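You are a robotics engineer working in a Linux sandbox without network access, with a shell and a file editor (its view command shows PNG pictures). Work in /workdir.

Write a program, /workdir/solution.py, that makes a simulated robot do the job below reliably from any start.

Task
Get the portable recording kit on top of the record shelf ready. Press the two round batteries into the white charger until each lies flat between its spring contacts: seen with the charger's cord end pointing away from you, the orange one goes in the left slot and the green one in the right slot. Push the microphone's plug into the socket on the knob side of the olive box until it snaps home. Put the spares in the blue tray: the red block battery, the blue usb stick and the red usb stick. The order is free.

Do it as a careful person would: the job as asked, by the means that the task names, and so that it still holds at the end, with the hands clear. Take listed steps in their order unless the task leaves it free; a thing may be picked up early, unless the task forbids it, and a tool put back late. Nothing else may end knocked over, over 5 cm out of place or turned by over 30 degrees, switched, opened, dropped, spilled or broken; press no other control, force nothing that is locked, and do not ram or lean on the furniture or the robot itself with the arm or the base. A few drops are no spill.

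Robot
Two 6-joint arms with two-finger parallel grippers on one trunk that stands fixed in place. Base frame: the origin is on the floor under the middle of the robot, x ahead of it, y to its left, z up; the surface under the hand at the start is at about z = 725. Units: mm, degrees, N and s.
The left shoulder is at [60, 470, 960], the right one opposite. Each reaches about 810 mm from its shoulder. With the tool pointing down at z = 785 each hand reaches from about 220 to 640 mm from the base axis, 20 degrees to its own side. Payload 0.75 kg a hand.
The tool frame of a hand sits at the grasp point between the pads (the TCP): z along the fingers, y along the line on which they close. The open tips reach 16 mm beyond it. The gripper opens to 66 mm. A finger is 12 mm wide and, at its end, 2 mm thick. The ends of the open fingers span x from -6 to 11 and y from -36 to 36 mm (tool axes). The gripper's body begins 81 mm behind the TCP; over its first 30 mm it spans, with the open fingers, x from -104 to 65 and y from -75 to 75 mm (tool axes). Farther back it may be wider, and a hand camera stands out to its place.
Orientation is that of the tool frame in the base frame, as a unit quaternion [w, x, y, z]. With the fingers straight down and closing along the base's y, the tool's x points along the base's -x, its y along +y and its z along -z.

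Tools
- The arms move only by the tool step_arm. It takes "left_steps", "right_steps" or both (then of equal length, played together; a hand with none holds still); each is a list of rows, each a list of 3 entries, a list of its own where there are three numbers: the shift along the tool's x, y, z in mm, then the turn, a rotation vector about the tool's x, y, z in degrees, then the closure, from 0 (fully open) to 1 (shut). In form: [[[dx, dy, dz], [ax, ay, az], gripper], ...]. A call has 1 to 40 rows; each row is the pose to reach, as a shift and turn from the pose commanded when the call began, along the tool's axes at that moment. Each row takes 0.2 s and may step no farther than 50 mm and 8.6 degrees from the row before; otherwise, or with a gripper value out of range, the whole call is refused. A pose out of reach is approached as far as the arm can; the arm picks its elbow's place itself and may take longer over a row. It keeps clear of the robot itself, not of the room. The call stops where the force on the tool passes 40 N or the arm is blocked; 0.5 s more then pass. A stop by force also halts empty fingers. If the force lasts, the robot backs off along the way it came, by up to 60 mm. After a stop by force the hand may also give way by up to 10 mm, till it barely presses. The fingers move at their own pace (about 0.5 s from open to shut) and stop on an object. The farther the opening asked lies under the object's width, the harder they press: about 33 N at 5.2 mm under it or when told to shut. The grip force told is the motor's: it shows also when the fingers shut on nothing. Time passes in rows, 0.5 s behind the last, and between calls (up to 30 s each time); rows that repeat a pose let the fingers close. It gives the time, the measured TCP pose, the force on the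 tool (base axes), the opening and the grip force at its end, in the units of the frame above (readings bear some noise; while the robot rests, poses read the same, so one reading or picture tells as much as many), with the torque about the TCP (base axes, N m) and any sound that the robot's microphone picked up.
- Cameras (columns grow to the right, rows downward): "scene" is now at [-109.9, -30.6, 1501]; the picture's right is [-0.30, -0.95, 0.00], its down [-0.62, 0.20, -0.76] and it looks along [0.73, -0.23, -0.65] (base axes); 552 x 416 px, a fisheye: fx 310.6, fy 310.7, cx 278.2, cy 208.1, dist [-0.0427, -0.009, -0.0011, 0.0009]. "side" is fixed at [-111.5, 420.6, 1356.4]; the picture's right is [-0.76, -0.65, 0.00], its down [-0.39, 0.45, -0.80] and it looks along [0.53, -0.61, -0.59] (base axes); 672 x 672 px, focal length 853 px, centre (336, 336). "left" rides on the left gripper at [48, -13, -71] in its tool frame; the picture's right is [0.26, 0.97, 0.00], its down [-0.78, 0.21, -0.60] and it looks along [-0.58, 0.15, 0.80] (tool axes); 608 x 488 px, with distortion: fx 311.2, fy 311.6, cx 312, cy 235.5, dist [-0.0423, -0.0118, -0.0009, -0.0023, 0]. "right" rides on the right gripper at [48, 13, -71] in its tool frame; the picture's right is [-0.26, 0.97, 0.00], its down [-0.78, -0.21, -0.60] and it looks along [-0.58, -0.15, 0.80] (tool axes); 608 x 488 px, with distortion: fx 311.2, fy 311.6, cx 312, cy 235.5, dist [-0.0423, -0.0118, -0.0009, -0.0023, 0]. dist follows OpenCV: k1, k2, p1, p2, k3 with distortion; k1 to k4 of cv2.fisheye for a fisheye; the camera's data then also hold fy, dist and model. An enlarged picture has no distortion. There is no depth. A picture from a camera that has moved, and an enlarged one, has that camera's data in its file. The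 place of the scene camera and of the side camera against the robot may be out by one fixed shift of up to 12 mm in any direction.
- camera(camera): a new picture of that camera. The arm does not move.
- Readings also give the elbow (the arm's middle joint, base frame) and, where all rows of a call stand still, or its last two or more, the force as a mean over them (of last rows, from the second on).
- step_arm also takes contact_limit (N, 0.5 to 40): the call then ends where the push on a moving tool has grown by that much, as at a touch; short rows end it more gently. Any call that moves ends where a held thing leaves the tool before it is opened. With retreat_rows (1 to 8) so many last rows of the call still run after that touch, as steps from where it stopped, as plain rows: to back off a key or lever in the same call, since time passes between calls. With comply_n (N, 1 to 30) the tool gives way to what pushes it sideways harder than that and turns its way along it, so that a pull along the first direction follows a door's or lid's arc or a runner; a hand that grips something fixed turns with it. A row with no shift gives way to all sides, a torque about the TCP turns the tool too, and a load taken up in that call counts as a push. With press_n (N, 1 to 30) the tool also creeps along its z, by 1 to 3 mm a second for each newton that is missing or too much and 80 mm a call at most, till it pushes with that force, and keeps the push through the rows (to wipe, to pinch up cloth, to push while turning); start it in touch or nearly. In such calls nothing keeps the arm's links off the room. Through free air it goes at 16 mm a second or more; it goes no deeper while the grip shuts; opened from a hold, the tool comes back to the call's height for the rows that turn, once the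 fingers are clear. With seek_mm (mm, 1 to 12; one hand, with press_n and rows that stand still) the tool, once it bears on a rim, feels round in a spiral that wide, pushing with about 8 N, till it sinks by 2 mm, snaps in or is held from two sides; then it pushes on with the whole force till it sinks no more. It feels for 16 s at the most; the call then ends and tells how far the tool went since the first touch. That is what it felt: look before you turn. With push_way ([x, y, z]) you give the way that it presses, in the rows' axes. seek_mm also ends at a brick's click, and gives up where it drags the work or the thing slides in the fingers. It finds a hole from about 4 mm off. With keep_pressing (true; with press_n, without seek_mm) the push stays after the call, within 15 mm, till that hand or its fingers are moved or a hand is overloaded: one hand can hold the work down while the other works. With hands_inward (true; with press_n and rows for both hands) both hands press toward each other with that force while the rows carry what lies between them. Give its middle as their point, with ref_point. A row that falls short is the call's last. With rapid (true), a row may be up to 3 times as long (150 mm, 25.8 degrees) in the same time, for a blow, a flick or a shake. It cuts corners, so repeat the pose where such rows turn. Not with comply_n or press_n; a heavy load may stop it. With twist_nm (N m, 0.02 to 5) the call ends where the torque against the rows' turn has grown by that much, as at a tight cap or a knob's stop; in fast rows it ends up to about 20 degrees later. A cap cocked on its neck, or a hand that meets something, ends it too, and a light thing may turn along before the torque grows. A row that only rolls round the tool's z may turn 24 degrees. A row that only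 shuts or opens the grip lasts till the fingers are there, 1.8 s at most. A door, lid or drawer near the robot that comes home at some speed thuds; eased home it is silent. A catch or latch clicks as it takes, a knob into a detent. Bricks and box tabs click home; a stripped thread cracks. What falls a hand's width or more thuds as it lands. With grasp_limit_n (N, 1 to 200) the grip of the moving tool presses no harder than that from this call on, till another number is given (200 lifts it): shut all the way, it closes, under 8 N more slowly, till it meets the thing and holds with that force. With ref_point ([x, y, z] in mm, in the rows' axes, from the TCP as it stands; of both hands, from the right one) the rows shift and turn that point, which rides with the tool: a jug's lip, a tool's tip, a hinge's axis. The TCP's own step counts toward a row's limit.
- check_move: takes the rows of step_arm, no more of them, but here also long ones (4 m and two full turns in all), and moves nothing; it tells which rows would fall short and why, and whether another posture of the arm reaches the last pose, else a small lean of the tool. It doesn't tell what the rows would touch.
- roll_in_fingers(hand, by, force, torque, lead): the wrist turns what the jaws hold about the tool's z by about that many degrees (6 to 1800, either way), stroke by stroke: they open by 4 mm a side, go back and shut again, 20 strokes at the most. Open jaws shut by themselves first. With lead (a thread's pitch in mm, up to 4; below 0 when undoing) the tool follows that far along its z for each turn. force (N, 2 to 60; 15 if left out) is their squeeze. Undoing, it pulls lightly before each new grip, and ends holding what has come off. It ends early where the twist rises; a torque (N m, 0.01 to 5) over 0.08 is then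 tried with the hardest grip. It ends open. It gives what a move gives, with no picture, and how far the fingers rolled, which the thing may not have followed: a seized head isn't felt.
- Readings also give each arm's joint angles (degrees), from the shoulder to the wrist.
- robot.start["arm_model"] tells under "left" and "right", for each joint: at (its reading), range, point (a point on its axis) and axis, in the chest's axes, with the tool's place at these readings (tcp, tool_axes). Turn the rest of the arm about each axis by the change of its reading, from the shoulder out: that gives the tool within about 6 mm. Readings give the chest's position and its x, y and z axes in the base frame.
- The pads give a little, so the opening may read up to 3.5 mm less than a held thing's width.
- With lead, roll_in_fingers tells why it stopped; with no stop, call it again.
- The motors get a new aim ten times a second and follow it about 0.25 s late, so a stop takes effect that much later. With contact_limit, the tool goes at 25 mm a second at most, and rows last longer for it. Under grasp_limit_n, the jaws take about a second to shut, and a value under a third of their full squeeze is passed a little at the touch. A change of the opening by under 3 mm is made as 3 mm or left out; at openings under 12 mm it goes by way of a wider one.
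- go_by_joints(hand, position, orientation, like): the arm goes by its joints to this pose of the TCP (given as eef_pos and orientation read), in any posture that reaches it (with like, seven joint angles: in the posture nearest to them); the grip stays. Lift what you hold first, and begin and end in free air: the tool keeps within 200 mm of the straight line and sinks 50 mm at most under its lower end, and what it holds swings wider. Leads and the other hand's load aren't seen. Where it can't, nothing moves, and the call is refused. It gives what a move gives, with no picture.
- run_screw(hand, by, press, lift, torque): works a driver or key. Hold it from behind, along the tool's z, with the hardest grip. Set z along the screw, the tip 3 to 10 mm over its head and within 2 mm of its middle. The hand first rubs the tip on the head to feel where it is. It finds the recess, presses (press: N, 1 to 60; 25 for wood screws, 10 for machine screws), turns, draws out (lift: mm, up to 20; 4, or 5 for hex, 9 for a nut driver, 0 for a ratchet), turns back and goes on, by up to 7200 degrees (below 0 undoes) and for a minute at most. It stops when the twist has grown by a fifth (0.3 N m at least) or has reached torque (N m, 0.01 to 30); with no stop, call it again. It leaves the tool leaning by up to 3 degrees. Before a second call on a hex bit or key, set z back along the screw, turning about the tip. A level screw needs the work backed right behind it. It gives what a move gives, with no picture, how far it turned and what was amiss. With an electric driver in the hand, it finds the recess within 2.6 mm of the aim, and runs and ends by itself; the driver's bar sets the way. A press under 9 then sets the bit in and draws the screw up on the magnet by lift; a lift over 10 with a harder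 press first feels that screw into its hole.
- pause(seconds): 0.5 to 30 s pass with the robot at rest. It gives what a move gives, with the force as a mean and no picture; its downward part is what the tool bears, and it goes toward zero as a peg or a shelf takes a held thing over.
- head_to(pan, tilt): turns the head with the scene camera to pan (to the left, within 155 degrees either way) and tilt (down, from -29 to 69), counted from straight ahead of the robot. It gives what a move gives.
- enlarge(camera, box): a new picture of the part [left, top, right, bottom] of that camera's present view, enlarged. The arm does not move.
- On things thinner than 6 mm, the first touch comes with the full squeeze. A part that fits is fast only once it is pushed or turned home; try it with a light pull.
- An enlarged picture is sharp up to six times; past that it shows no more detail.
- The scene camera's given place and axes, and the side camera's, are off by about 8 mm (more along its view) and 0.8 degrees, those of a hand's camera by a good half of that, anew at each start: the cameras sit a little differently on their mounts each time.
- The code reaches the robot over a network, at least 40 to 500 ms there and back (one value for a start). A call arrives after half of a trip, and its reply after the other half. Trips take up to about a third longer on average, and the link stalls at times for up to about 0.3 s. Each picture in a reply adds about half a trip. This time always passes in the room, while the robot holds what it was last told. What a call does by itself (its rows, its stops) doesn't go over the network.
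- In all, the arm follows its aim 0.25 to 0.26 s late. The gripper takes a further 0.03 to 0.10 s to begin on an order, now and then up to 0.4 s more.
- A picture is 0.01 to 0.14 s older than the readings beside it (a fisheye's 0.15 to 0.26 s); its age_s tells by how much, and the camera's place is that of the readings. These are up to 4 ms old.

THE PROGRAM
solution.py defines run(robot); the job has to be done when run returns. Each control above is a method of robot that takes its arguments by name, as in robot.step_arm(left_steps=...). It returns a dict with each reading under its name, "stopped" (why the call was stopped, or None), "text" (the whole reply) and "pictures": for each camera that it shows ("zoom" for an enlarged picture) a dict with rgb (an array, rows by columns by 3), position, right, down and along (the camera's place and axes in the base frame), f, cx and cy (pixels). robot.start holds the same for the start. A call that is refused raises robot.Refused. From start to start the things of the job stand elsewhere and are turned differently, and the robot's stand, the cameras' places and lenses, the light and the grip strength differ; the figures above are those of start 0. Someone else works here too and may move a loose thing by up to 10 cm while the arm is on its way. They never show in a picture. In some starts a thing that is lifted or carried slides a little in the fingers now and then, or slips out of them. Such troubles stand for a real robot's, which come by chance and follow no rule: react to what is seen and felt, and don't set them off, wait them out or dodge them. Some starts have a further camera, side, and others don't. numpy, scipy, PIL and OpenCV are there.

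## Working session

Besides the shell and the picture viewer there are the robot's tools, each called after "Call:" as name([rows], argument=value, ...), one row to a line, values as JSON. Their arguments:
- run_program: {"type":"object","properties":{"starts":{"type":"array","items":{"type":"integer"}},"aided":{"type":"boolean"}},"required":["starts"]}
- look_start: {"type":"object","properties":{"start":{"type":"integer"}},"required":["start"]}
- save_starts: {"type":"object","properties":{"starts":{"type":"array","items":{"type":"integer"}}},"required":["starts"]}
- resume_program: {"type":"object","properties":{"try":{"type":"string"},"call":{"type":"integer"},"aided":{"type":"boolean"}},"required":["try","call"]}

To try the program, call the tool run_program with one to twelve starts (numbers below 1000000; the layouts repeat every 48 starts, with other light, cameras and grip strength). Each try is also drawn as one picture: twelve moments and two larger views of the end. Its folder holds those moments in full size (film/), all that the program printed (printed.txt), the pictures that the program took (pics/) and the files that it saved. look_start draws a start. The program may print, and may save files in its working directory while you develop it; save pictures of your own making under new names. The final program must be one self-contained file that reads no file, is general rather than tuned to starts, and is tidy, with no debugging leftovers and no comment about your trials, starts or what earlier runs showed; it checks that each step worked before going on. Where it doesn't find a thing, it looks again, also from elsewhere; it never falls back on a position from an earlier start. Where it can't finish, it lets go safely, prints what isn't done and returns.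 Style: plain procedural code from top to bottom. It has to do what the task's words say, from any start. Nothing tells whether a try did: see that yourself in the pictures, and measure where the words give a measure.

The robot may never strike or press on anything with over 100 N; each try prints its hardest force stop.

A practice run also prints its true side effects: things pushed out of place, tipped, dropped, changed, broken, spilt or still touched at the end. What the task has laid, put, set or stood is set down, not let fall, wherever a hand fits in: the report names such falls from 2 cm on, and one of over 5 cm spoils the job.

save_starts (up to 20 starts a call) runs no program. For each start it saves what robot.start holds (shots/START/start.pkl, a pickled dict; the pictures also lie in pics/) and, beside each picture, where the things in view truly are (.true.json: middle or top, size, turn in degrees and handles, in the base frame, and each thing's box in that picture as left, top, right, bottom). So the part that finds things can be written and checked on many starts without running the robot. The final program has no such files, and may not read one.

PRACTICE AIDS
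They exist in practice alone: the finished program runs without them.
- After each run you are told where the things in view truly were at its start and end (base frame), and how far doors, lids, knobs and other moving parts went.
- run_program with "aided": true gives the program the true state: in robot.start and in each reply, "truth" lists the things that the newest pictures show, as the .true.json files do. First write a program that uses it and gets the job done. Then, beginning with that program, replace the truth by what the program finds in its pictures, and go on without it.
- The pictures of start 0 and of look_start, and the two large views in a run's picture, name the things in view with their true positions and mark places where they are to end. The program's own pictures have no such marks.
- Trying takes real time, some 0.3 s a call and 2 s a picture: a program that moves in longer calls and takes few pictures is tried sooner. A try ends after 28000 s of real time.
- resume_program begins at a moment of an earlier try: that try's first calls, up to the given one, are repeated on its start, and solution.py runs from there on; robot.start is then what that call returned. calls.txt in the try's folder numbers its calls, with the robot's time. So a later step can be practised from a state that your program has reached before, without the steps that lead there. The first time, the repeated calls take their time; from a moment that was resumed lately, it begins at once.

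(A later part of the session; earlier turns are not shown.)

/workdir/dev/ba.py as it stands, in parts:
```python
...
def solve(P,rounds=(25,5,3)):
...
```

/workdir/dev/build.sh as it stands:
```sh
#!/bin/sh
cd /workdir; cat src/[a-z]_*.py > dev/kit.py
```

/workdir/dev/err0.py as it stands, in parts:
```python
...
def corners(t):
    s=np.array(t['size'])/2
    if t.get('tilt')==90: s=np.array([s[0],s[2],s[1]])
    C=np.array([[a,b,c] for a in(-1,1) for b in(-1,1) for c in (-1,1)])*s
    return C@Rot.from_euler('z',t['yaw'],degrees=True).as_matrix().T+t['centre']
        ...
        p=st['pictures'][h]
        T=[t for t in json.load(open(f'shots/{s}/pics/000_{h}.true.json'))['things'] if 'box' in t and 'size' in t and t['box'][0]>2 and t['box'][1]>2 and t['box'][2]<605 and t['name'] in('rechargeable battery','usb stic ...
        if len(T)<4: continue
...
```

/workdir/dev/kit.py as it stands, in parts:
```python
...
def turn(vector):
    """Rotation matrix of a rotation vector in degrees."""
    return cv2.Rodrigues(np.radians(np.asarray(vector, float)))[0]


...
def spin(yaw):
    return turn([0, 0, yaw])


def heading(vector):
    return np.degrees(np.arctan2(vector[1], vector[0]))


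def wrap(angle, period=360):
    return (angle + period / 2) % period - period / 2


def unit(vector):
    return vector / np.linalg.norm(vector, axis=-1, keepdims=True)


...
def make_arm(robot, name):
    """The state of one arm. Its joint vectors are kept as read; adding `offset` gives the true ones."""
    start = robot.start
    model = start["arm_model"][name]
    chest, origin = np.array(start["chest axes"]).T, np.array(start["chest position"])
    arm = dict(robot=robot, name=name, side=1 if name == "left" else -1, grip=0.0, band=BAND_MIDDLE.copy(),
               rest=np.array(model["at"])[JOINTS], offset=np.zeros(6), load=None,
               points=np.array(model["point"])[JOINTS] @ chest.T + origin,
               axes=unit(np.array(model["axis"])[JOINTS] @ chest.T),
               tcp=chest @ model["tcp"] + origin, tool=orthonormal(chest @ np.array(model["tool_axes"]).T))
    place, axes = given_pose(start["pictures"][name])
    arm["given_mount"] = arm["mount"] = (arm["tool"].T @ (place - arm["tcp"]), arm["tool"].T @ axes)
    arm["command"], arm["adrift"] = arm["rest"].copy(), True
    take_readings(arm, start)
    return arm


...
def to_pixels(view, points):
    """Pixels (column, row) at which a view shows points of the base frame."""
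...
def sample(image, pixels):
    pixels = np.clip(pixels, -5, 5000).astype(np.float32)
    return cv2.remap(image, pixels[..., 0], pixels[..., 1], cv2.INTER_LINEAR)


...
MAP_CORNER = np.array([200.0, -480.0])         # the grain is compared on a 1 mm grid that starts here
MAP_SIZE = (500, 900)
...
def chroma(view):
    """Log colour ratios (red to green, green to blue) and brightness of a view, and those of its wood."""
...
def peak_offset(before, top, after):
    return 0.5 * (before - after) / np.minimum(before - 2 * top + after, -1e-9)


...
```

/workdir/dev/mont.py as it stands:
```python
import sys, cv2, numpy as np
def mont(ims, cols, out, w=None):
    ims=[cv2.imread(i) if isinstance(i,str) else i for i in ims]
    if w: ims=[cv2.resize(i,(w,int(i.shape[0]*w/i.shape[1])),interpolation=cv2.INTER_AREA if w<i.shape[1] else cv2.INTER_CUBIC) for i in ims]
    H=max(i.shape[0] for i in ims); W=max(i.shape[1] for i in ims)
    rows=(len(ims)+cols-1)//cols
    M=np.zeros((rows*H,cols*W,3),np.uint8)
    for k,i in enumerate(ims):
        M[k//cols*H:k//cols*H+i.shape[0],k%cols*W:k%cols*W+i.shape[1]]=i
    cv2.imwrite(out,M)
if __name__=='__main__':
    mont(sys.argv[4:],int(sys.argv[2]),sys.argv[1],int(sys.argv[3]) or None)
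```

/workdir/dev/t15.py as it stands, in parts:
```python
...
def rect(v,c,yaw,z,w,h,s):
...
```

View /workdir/view/m.png

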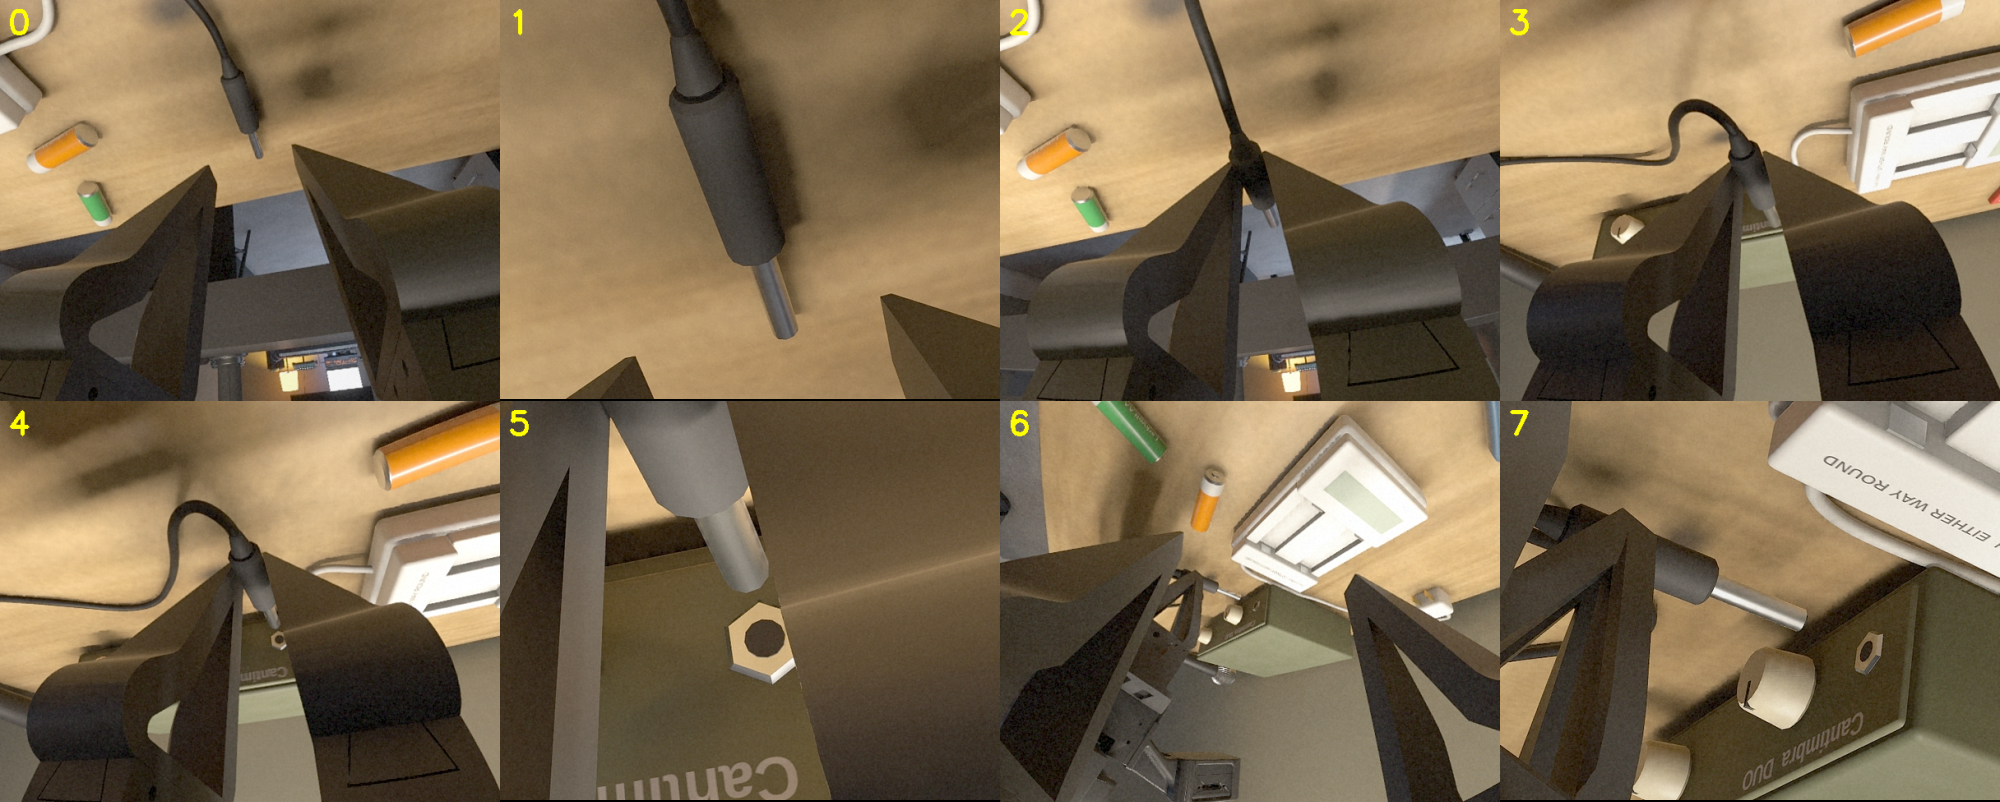

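```bash
cd /workdir; cat > src/e_see.py <<'E'
# ---------------------------------------------------------------- shapes

def slab(x0, x1, y0, y1, z0, z1):
    return np.array([[x, y, z] for x in (x0, x1) for y in (y0, y1) for z in (z0, z1)], float)


def rounded(length, width, radius, *heights):
    """Corner points of an upright prism whose outline is a rectangle with round corners."""
    angles = np.radians((np.arange(4)[:, None] * 90 + [1, 30, 60, 89]).ravel())
    way = np.c_[np.cos(angles), np.sin(angles)]
    rim = np.sign(way) * [length / 2 - radius, width / 2 - radius] + radius * way
    return np.concatenate([np.insert(rim, 2, height, axis=1) for height in heights])


def rod(x0, x1, radius, sides=16):
    angles = 2 * np.pi * np.arange(sides) / sides
    return np.array([[x, radius * np.sin(angle), radius * np.cos(angle)] for x in (x0, x1) for angle in angles])


def finger(gap, side):
    """Corner points of a finger's tapered end and of its root, in the tool frame."""
    inner = side * gap / 2
    waist = slab(-23, 31, inner, inner + side * 27, -46, -46)
    return (np.r_[slab(-0.5, 9.5, inner, inner + side * 2, 16, 16), waist],
            np.r_[waist, slab(-23, 33, inner, inner + side * 42, -68, -48)])


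def model(name, size, seed, parts):
    """A kind of thing: its size, how to spot it (cue, height, least width) and its convex parts (cue, points)."""
    return dict(name=name, size=np.array(size, float), seed=seed, parts=parts)


def round_battery(colour):
    return [model(colour + " battery", (50, 14, 14), (colour, 0, 5),
                  [(colour, ("sleeve", -24.8, 12.5, 7.1)), ("grey", ("sleeve", 12.5, 23, 7.1))])]


def plain_box(name, colour, sizes):
    return [model(name, size, (colour, size[2] / 2 - 1, 5), [(colour, rounded(*size[:2], 2, -size[2] / 2, size[2] / 2))])
            for size in sizes]


def charger_tops():
    """The charger's upper faces. Its x points to the cord end."""
    faces = [(33.5, 54.5, -35.3, 35.3, 14.5), (-55.3, -20, -35.3, 35.3, 11.5), (-20, 33.5, -10.2, 10.2, 7.5),
             (-20, 33.5, 26.8, 35.4, 7.5), (-20, 33.5, -35.4, -26.8, 7.5)]
    return [("lighter", slab(*face, face[-1])) for face in faces] + [("darker", slab(-46.2, -31.2, -26, 26, 11.5, 11.5))]


# Each thing's own frame has x along its length and z up; a thing that can lie in several ways has several models.
MODELS = {
    "orange battery": round_battery("orange"),
    "green battery": round_battery("green"),
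    "blue usb stick": plain_box("blue usb stick", "royal", [(41.5, 17.5, 8), (41.5, 8, 17.5)]),
    "red usb stick": plain_box("red usb stick", "red", [(41.5, 17.5, 8), (41.5, 8, 17.5)]),
    "block battery": plain_box("block battery", "red", [(26, 17.5, 45), (45, 26, 17.5), (45, 17.5, 26)]),
    "tray": [model("tray", (130, 85, 14), ("blue", 4, 30), [("blue", rounded(130, 85, 7, -7, 7))])],
    "charger": [model("charger", (116, 76, 29), ("white", 10, 30), charger_tops())],
    "box": [model("box", (178, 124, 52), ("olive", 26, 50), [("olive", rounded(177, 123, 4, 26))])],
    "plug": [model("plug", (36, 12, 12), ("black", 0, 7), [("grey", rod(-18, 18, 5.8)), ("grey", rod(18, 43, 2.3))])],
}

# A colour is where all of its margins are positive; warm, yellow and light are measured against the wood.
COLOURS = {
    "orange": lambda warm, yellow, light: (warm - 0.2, yellow - warm + 0.05),
    "red": lambda warm, yellow, light: (warm - 0.5 * yellow - 0.24, warm - yellow - 0.1),
    "green": lambda warm, yellow, light: (-warm - 0.45, yellow + 0.3),
    "blue": lambda warm, yellow, light: (-warm - 0.6 * yellow - 0.62, -yellow - 0.4, light - 0.1),
    "royal": lambda warm, yellow, light: (0.6 * warm - yellow - 0.42, -warm - 0.22, light - 0.2),
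    "olive": lambda warm, yellow, light: (-warm - 0.21, warm + 0.5, yellow + 0.27, light - 0.2),
    "grey": lambda warm, yellow, light: (-warm - 0.6 * yellow - 0.2, warm + 0.42, -yellow - 0.12),
    "white": lambda warm, yellow, light: (-warm - 0.6 * yellow - 0.22, warm + 0.42, yellow + 0.58, light - 0.6),
    "black": lambda warm, yellow, light: (-warm - 0.6 * yellow - 0.2, warm + 0.42, -yellow - 0.12, 0.55 - light),
}


def cue_image(view, cue):
    """How well each pixel fits a cue: from -1 to 1 for a colour, else a measure of its brightness."""
    if cue not in view:
        if cue in COLOURS:
            view[cue] = np.clip(np.min(COLOURS[cue](*chroma(view)), axis=0) / 0.08, -1, 1).astype(np.float32)
        else:
            level = 5 * np.log(view["rgb"][..., 2].astype(np.float32) + 10)
            view[cue] = cv2.GaussianBlur(level if cue == "lighter" else -level, (0, 0), 0.6)
    return view[cue]


def in_sight(view):
    """Mask of the pixels that the fingers leave free."""
    if "free" not in view:
        hidden = np.zeros(view["rgb"].shape[:2], np.uint8)
        for points in finger(view["gap"], 1) + finger(view["gap"], -1):
            local = (points @ view["tool"].T + view["tcp"] - view["place"]) @ view["axes"]
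            local[:, 2] = np.maximum(local[:, 2], 3)
            pixels = to_pixels(view, rim_points(view, local @ view["axes"].T + view["place"], 2)[0])
            cv2.fillPoly(hidden, [np.clip(pixels, -9000, 9000).astype(np.int32)], 1)
        margin = 2 * int(view["focal"][0] / 90) + 1
        view["free"] = 1 - cv2.dilate(hidden, np.ones((margin, margin), np.uint8)).astype(np.float32)
    return view["free"]


def rim_points(view, points, spacing, ordered=False):
    """Evenly spaced points round the outline of a convex part, as a view sees it, and their directions."""
    local = (points - view["place"]) @ view["axes"]
    flat = (local[:, :2] / np.maximum(local[:, 2:], 1)).astype(np.float32)
    if not ordered:
        points = points[cv2.convexHull(flat, returnPoints=False).ravel()]
    elif cv2.contourArea(flat, True) < 0:
        points = points[::-1]
    sides = np.roll(points, -1, axis=0) - points
    lengths = np.linalg.norm(sides, axis=1) + 1e-9
    ends = np.cumsum(lengths)
    marks = np.arange(spacing / 2, ends[-1], spacing)
    side = np.searchsorted(ends, marks)
    way = sides[side] / lengths[side, None]
    return points[side] + way * (marks - ends[side] + lengths[side])[:, None], way


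def part_outline(view, thing, shape, spacing):
    """Outline of one part of a thing. A sleeve shows only its side that faces the camera, and no ends."""
    if isinstance(shape, tuple):
        _, x0, x1, radius = shape
        _, y, z = (view["place"] - thing["position"]) @ thing["rotation"]
        angles = np.arctan2(z, y) + np.linspace(-1, 1, 9) * np.arccos(min(radius / np.hypot(y, z), 1))
        arc = radius * np.c_[np.cos(angles), np.sin(angles)]
        shape = np.r_[np.insert(arc, 0, x0, axis=1), np.insert(arc[::-1], 0, x1, axis=1)]
        return rim_points(view, shape @ thing["rotation"].T + thing["position"], spacing, ordered=True)
    return rim_points(view, shape @ thing["rotation"].T + thing["position"], spacing)


# ---------------------------------------------------------------- finding things

def edges_near(view, thing, reach):
    """Looks across a thing's outline for its edges, within `reach` mm.

    For each outline point in sight: the point, its outward normal, how far out the edge lies, and its strength.
    """
    found = []
    for cue, shape in thing["parts"]:
        points, way = part_outline(view, thing, shape, np.clip(thing["size"].max() / 40, 1, 3))
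        pixels = to_pixels(view, points)
        normals = np.cross(way, points - view["place"])
        normals = unit(normals)
        outward = to_pixels(view, points + normals) - pixels
        ahead = unit(points - view["place"]) @ view["axes"][:, 2] > 0.58
        seen = ahead & (sample(in_sight(view), pixels[None])[0] > 0.99)
        if seen.sum() < 3:
            continue
        points, normals, pixels, outward = points[seen], normals[seen], pixels[seen], outward[seen]
        step = max(reach / 10, 0.5 / np.median(np.linalg.norm(outward, axis=1)))
        count = max(int(reach / step), 2)
        track = pixels[:, None] + outward[:, None] * (np.arange(-count - 4, count + 5) * step)[:, None]
        profile, free = sample(cue_image(view, cue), track), sample(in_sight(view), track) > 0.99
        kernel = np.array([[1, 2, 3, 3, 0, -3, -3, -2, -1]], np.float32) / 18
        strength = cv2.filter2D(profile, -1, kernel) * cv2.erode(free.astype(np.uint8), np.ones((1, 9), np.uint8))
        strength = strength[:, 3:-3]
        best = (np.minimum(strength, 1 + 0.1 * strength) * (1 - 0.4 * np.linspace(-1, 1, 2 * count + 3) ** 2))[:, 1:-1].argmax(1) + 1
        around = np.take_along_axis(strength, best[:, None] + [-1, 0, 1], 1)
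        offsets = (best - count - 1 + np.clip(peak_offset(*around.T), -1, 1)) * step
        found.append(np.c_[points, normals, offsets, np.clip(around[:, 1] * 2, 0, 1), np.full(len(points), step)])
    return np.concatenate(found) if found else np.zeros((0, 9))


LEVEL = (30, 30, 0.01, 0.01, 0.01, 40)            # freedom of a thing that rests on the shelf: mm and degrees


def fit(views, thing, reaches=(5, 2.5, 1.5), freedom=LEVEL, frame=np.eye(3)):
    """The thing, shifted and turned until its outline lies on the edges in the views, with the fit's score."""
    thing, spread, total = dict(thing), np.array(freedom, float), np.zeros(6)
    for reach in reaches:
        edges = np.concatenate([edges_near(view, thing, reach) for view in views])
        points, normals, offsets, strength, step = edges[:, :3], edges[:, 3:6], *edges[:, 6:].T
        rows = np.c_[normals @ frame, np.radians(np.cross(points - thing["position"], normals)) @ frame]
        change = np.zeros(6)
        for tolerance in (reach, reach / 2, reach / 4, reach / 5):
            weight = strength ** 2 / (1 + ((offsets - rows @ change) / np.maximum(tolerance, step)) ** 2) ** 2
            weight = weight / (1 + 4 * step) ** 2
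            change = np.linalg.solve(rows.T * weight @ rows + np.diag(spread ** -2),
                                     rows.T @ (weight * offsets) - total / spread ** 2)
        total += change
        thing["position"] = thing["position"] + frame @ change[:3]
        thing["rotation"] = turn(frame @ change[3:]) @ thing["rotation"]
    agree = (np.abs(offsets - rows @ change) < 0.7 + step) & (strength > 0.3)
    thing["score"] = agree.sum() / (len(agree) + 10)
    # How far the place could still be off, given the edges that were found.
    known = rows[agree].T @ rows[agree] + np.diag(spread ** -2)
    thing["doubt"] = np.sqrt(np.trace(np.linalg.inv(known)[:3, :3]))
    return thing


def top_view(views, cue, height):
    """Mask, on a 2 mm grid at a height, of the places that most views show in a colour."""
    grid = np.stack(np.broadcast_arrays(MAP_CORNER[0] + np.arange(0, MAP_SIZE[0], 2)[None, :],
                                        MAP_CORNER[1] + np.arange(0, MAP_SIZE[1], 2)[:, None], height), -1)
    votes = np.zeros(grid.shape[:2])
    for view in views:
        rays = unit(grid - view["place"])
        pixels = to_pixels(view, grid)
        weight = (rays @ view["axes"][:, 2] > 0.58) * np.maximum(-rays[..., 2] - 0.4, 0) ** 2
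        votes += weight * sample(in_sight(view), pixels) * sample(cue_image(view, cue), pixels)
    return (votes > 0).astype(np.uint8)


def spot(views, kind, shelf):
    """Rough poses at which the views may show a thing of some kind."""
    cue, height, width = kind["seed"]
    length, breadth, tall = kind["size"]
    mask = top_view(views, cue, shelf + tall / 2 + height)
    mask = cv2.morphologyEx(mask, cv2.MORPH_CLOSE, np.ones((3 if width < 10 else 9,) * 2, np.uint8)) if cue != "black" else mask
    disc = cv2.getStructuringElement(cv2.MORPH_ELLIPSE, (width // 4 * 2 + 1,) * 2)
    poses = []
    for contour in cv2.findContours(cv2.morphologyEx(mask, cv2.MORPH_OPEN, disc), cv2.RETR_EXTERNAL, cv2.CHAIN_APPROX_NONE)[0]:
        middle, sides, angle = cv2.minAreaRect(contour)
        sides = 2 * np.array(sides) + 2
        if 0.5 * length < sides.max() < 1.4 * length + tall and 0.4 * breadth < sides.min() < 1.4 * breadth + tall:
            angle += 90 * (sides[1] > sides[0])
            turns = (0, 45, 90, 135) if tall > length else (0, 180) if len(kind["parts"]) > 1 else (0,)
            poses += [(np.r_[MAP_CORNER + 2 * np.array(middle), shelf + tall / 2], spin(angle + more)) for more in turns]
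    return poses


def locate(views, name, shelf, upright=False):
    """All fits of a named thing in the views, the best one first."""
    fits = []
    for kind in MODELS[name][:1 if upright else None]:
        for position, rotation in spot(views, kind, shelf):
            nearest = sorted(views, key=lambda view: -sight(view, position))[:4]
            fits.append(fit(nearest, dict(kind, position=position, rotation=rotation), (12, 9, 6, 4, 2.5, 1.5)))
    return sorted(fits, key=lambda thing: -thing["score"])


def sight(view, position):
    """How good a view of a place is: near, from above and not hidden."""
    ray = position - view["place"]
    around = to_pixels(view, position + slab(-25, 25, -25, 25, 0, 0))
    free = sample(in_sight(view), around[None]).mean() * (unit(ray) @ view["axes"][:, 2] > 0.65)
    return free ** 2 * unit(ray)[2] ** 2 / np.linalg.norm(ray)


E
sh dev/build.sh
cat > dev/show.py <<'E'
import sys,pickle
sys.path.insert(0,'/workdir/dev')
from kit import *
from mont import mont
np.set_printoptions(precision=2,suppress=True,linewidth=200)
def fresh(v): return {k:v[k] for k in ('rgb','gap','lens','focal','centre','q','tcp','tool','place','axes','arm','tag','wood') if k in v}
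def draw(v,things=(),gamma=.7,mask=True,s=1):
    im=np.clip(255*(v['rgb'][...,::-1]/255.)**gamma,0,255).astype(np.uint8)
    im=cv2.resize(im,None,fx=s,fy=s,interpolation=cv2.INTER_CUBIC)
    if mask:
        cs=cv2.findContours((in_sight(v)<.5).astype(np.uint8),cv2.RETR_LIST,cv2.CHAIN_APPROX_NONE)[0]
        cv2.drawContours(im,[c*s for c in cs],-1,(0,0,255),1)
    for t in things:
        for cue,shape in t['parts']:
            P=part_outline(v,t,shape,1.5)[0]
            P=P[unit(P-v['place'])@v['axes'][:,2]>.58]
            for p in (to_pixels(v,P)+.5)*s-.5:
                if abs(p).max()<5000: cv2.circle(im,(int(p[0]*8),int(p[1]*8)),4,(255,0,255),-1,cv2.LINE_AA,3)
    return im
def true_of(tr,name):
    pick=lambda k:[t for t in tr if k in t['name']]
    if name in('orange battery','green battery'): return pick('rechargeable')
    return pick({'blue usb stick':'usb','red usb stick':'usb','tray':'tray','charger':'battery charger','box':'olive','plug':'microphone plug'}.get(name,name))
def err(t,tr):
    L=true_of(tr,t['name'])
    if not L: return None
    T=min(L,key=lambda a:np.linalg.norm(a['centre']-t['position']))
    off={'blue usb stick':90,'red usb stick':90,'plug':90,'charger':90}.get(t['name'],0)
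    per=360 if t['name'] in('orange battery','green battery','plug','charger') else 180
    return np.r_[t['position']-T['centre'],wrap(heading(t['rotation'][:,0])-T['yaw']-off,per)]
E
cat > dev/t18.py <<'E'
from show import *
import time
for s in (0,14,9):
    h,views,ex,arms,tr=pickle.load(open(f'runs/005_start{s}/data.pkl','rb'))
    views=[fresh(v) for v in views];found=[]
    for name in MODELS:
        t0=time.time();F=locate(views,name,h,True)
        if F: found.append(F[0]);print(s,name,err(F[0],tr),'score %.2f doubt %.2f'%(F[0]['score'],F[0]['doubt']),[round(f['score'],2) for f in F[1:6]],round(time.time()-t0,1))
        else: print(s,name,'none')
    if s==14:
        a2,(h2,_,e2)=pickle.load(open('runs/014_start0/state.pkl','rb'))
        mont([draw(views[k],found) for k in(4,5,8,11,16,18,21)]+[draw(fresh(e2[k])) for k in(0,4)],3,'view/m.png')
E
python3 dev/t18.py
```

```text
0 orange battery [-0.84  1.2  -0.5   0.02] score 0.79 doubt 0.10 [np.float64(0.54)] 1.1
0 green battery [-1.36  1.43 -0.5   0.61] score 0.83 doubt 0.11 [np.float64(0.56)] 0.4
0 blue usb stick [-1.28  1.1  -0.5  -0.2 ] score 0.90 doubt 0.10 [] 0.4
0 red usb stick [-0.04  1.56 -0.5   1.41] score 0.75 doubt 0.15 [np.float64(0.35)] 0.3
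0 block battery [-1.1   1.83 -2.   -1.48] score 0.88 doubt 0.09 [np.float64(0.87), np.float64(0.84), np.float64(0.36), np.float64(0.2), np.float64(0.15)] 0.4
0 tray [-1.28  2.94 -0.5   0.03] score 0.50 doubt 0.16 [] 0.4
0 charger [-1.02  1.42 -0.    0.08] score 0.71 doubt 0.08 [np.float64(0.56), np.float64(0.16), np.float64(0.15)] 0.7
0 box [-4.68  2.11 -0.5  -0.12] score 0.48 doubt 0.14 [] 0.4
0 plug [ 0.48  0.46 -0.5  -1.64] score 0.62 doubt 0.15 [np.float64(0.49), np.float64(0.2), np.float64(0.19)] 0.5
14 orange battery [ 0.6  -0.69 -0.23  0.5 ] score 0.67 doubt 0.11 [np.float64(0.46)] 0.8
14 green battery [ 0.04 -0.93 -0.23 -0.46] score 0.59 doubt 0.12 [np.float64(0.35)] 0.4
14 blue usb stick [-0.25 -0.65 -0.23  0.06] score 0.81 doubt 0.12 [] 0.3
14 red usb stick [ 2.61  0.85 -0.23  0.86] score 0.90 doubt 0.13 [np.float64(0.23)] 0.3
14 block battery [-0.3  -0.45 -1.73 -0.02] score 0.83 doubt 0.10 [np.float64(0.83), np.float64(0.82), np.float64(0.42), np.float64(0.15), np.float64(0.15)] 0.4
14 tray [ 2.77  2.   -0.23 -3.79] score 0.22 doubt 0.22 [] 0.3
14 charger [ 1.41 -0.4   0.27  0.05] score 0.67 doubt 0.08 [np.float64(0.48)] 0.5
14 box [-3.98  1.59 -0.23  0.09] score 0.51 doubt 0.14 [] 0.3
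14 plug [ 0.55  0.41 -0.23 -0.41] score 0.48 doubt 0.17 [np.float64(0.45), np.float64(0.38), np.float64(0.33), np.float64(0.32), np.float64(0.25)] 0.6
9 orange battery [ 4.11  0.88 -0.73  0.53] score 0.77 doubt 0.10 [np.float64(0.57)] 0.9
9 green battery [ 3.58  0.65 -0.73  1.29] score 0.76 doubt 0.10 [np.float64(0.48)] 0.4
9 blue usb stick [ 3.65  0.78 -0.73  0.23] score 0.87 doubt 0.10 [] 0.4
9 red usb stick [ 3.63  1.2  -0.73  0.13] score 0.91 doubt 0.11 [np.float64(0.39)] 0.3
9 block battery [ 3.14  0.86 -2.23 -0.13] score 0.85 doubt 0.10 [np.float64(0.84), np.float64(0.83), np.float64(0.44)] 0.4
9 tray [ 4.57  3.32 -0.73  0.25] score 0.43 doubt 0.16 [] 0.3
9 charger [ 3.21  0.59 -0.23  0.09] score 0.71 doubt 0.07 [np.float64(0.48), np.float64(0.15), np.float64(0.14)] 0.6
9 box [ 3.96 51.57 -0.73 85.06] score 0.02 doubt 1.04 [] 0.4
9 plug [ 4.2  -0.39 -0.73 -2.58] score 0.52 doubt 0.18 [np.float64(0.38), np.float64(0.35), np.float64(0.32), np.float64(0.32), np.float64(0.3)] 0.7
```

View /workdir/view/m.png

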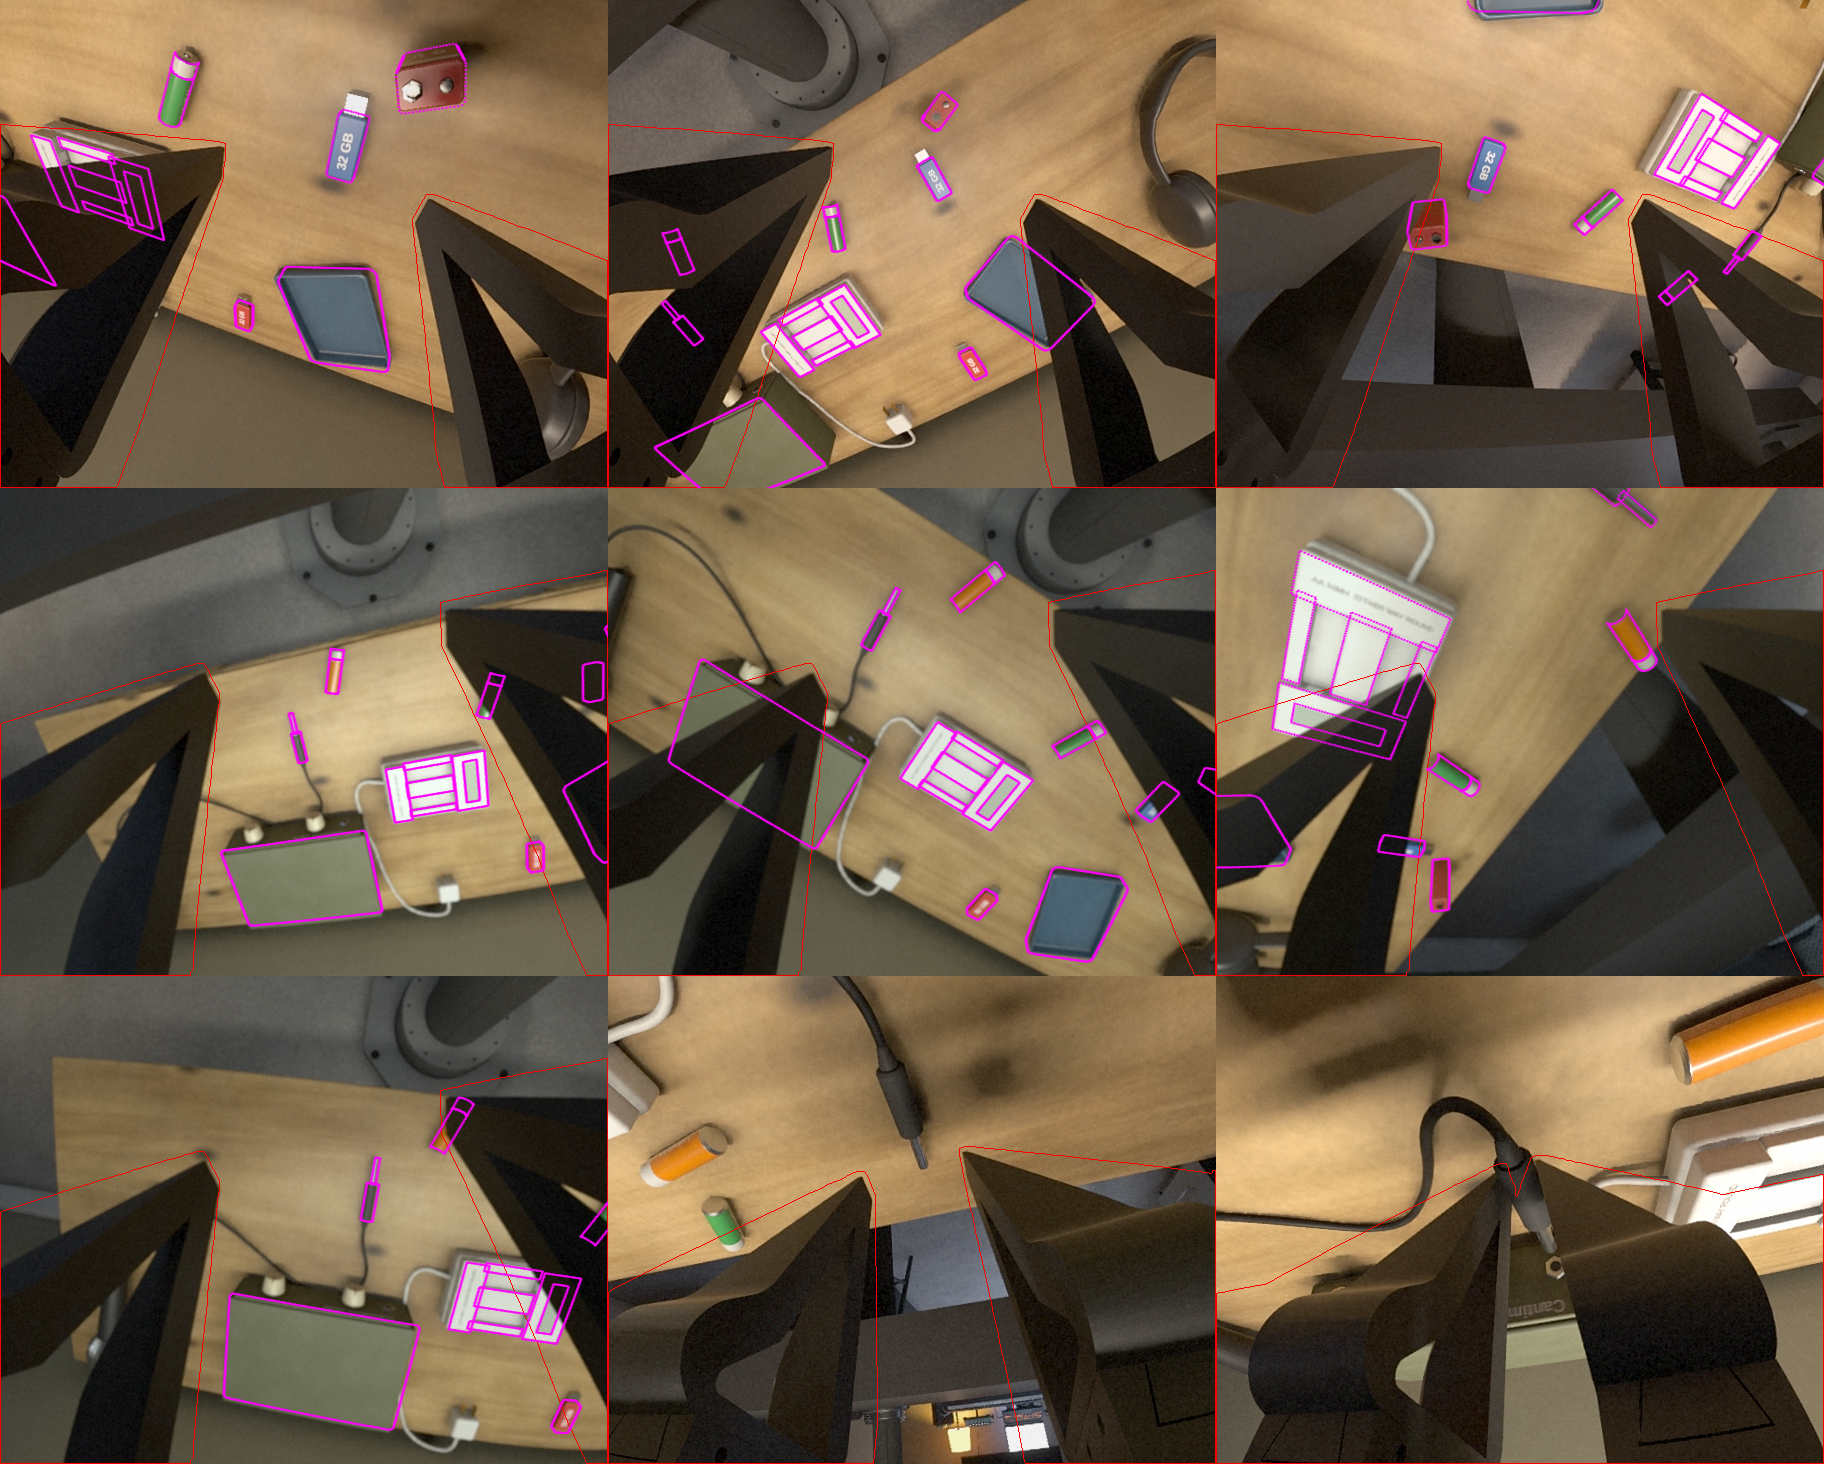

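```bash
cd /workdir; cat > dev/t19.py <<'E'
from show import *
from t15 import rect
ims=[];ms=[]
for s in (0,14,9):
    h,views,ex,arms,tr=pickle.load(open(f'runs/005_start{s}/data.pkl','rb'))
    views=[fresh(v) for v in views]
    T=true_of(tr,'tray')[0];B=true_of(tr,'box')[0]
    v=max(views,key=lambda v:sight(v,np.array(T['centre'])));print(v['place']-T['centre'])
    ims.append(rect(v,T['centre'],T['yaw'],h+14,150,110,3))
    for k in(11,21):
        ims.append(rect(views[k],B['centre'],B['yaw'],h+52.5,210,150,3));print(views[k]['place']-B['centre'])
    for k in (5,11,16):
        v=views[k];im=(v['rgb'][...,::-1]//3).copy()
        for c,col in dict(grey=(90,90,90),black=(160,0,160),white=(255,255,255),olive=(0,160,160),blue=(160,100,0),royal=(255,0,0),red=(0,0,255),orange=(0,140,255),green=(0,255,0)).items():
            im[cue_image(v,c)>0]=col
        ms.append(im)
mont(ims,3,'view/m.png');mont(ms,3,'view/m2.png')
E
python3 dev/t19.py
```

```text
[-38.7  -48.55 178.51]
[-245.99  110.78  349.27]
[-182.79    5.72  299.88]
[-225.88   53.42  317.32]
[-282.87  105.84  328.69]
[-217.76    2.13  280.44]
[-19.36  77.52 201.16]
[-241.51  164.21  347.41]
[-180.69   59.65  298.77]
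```

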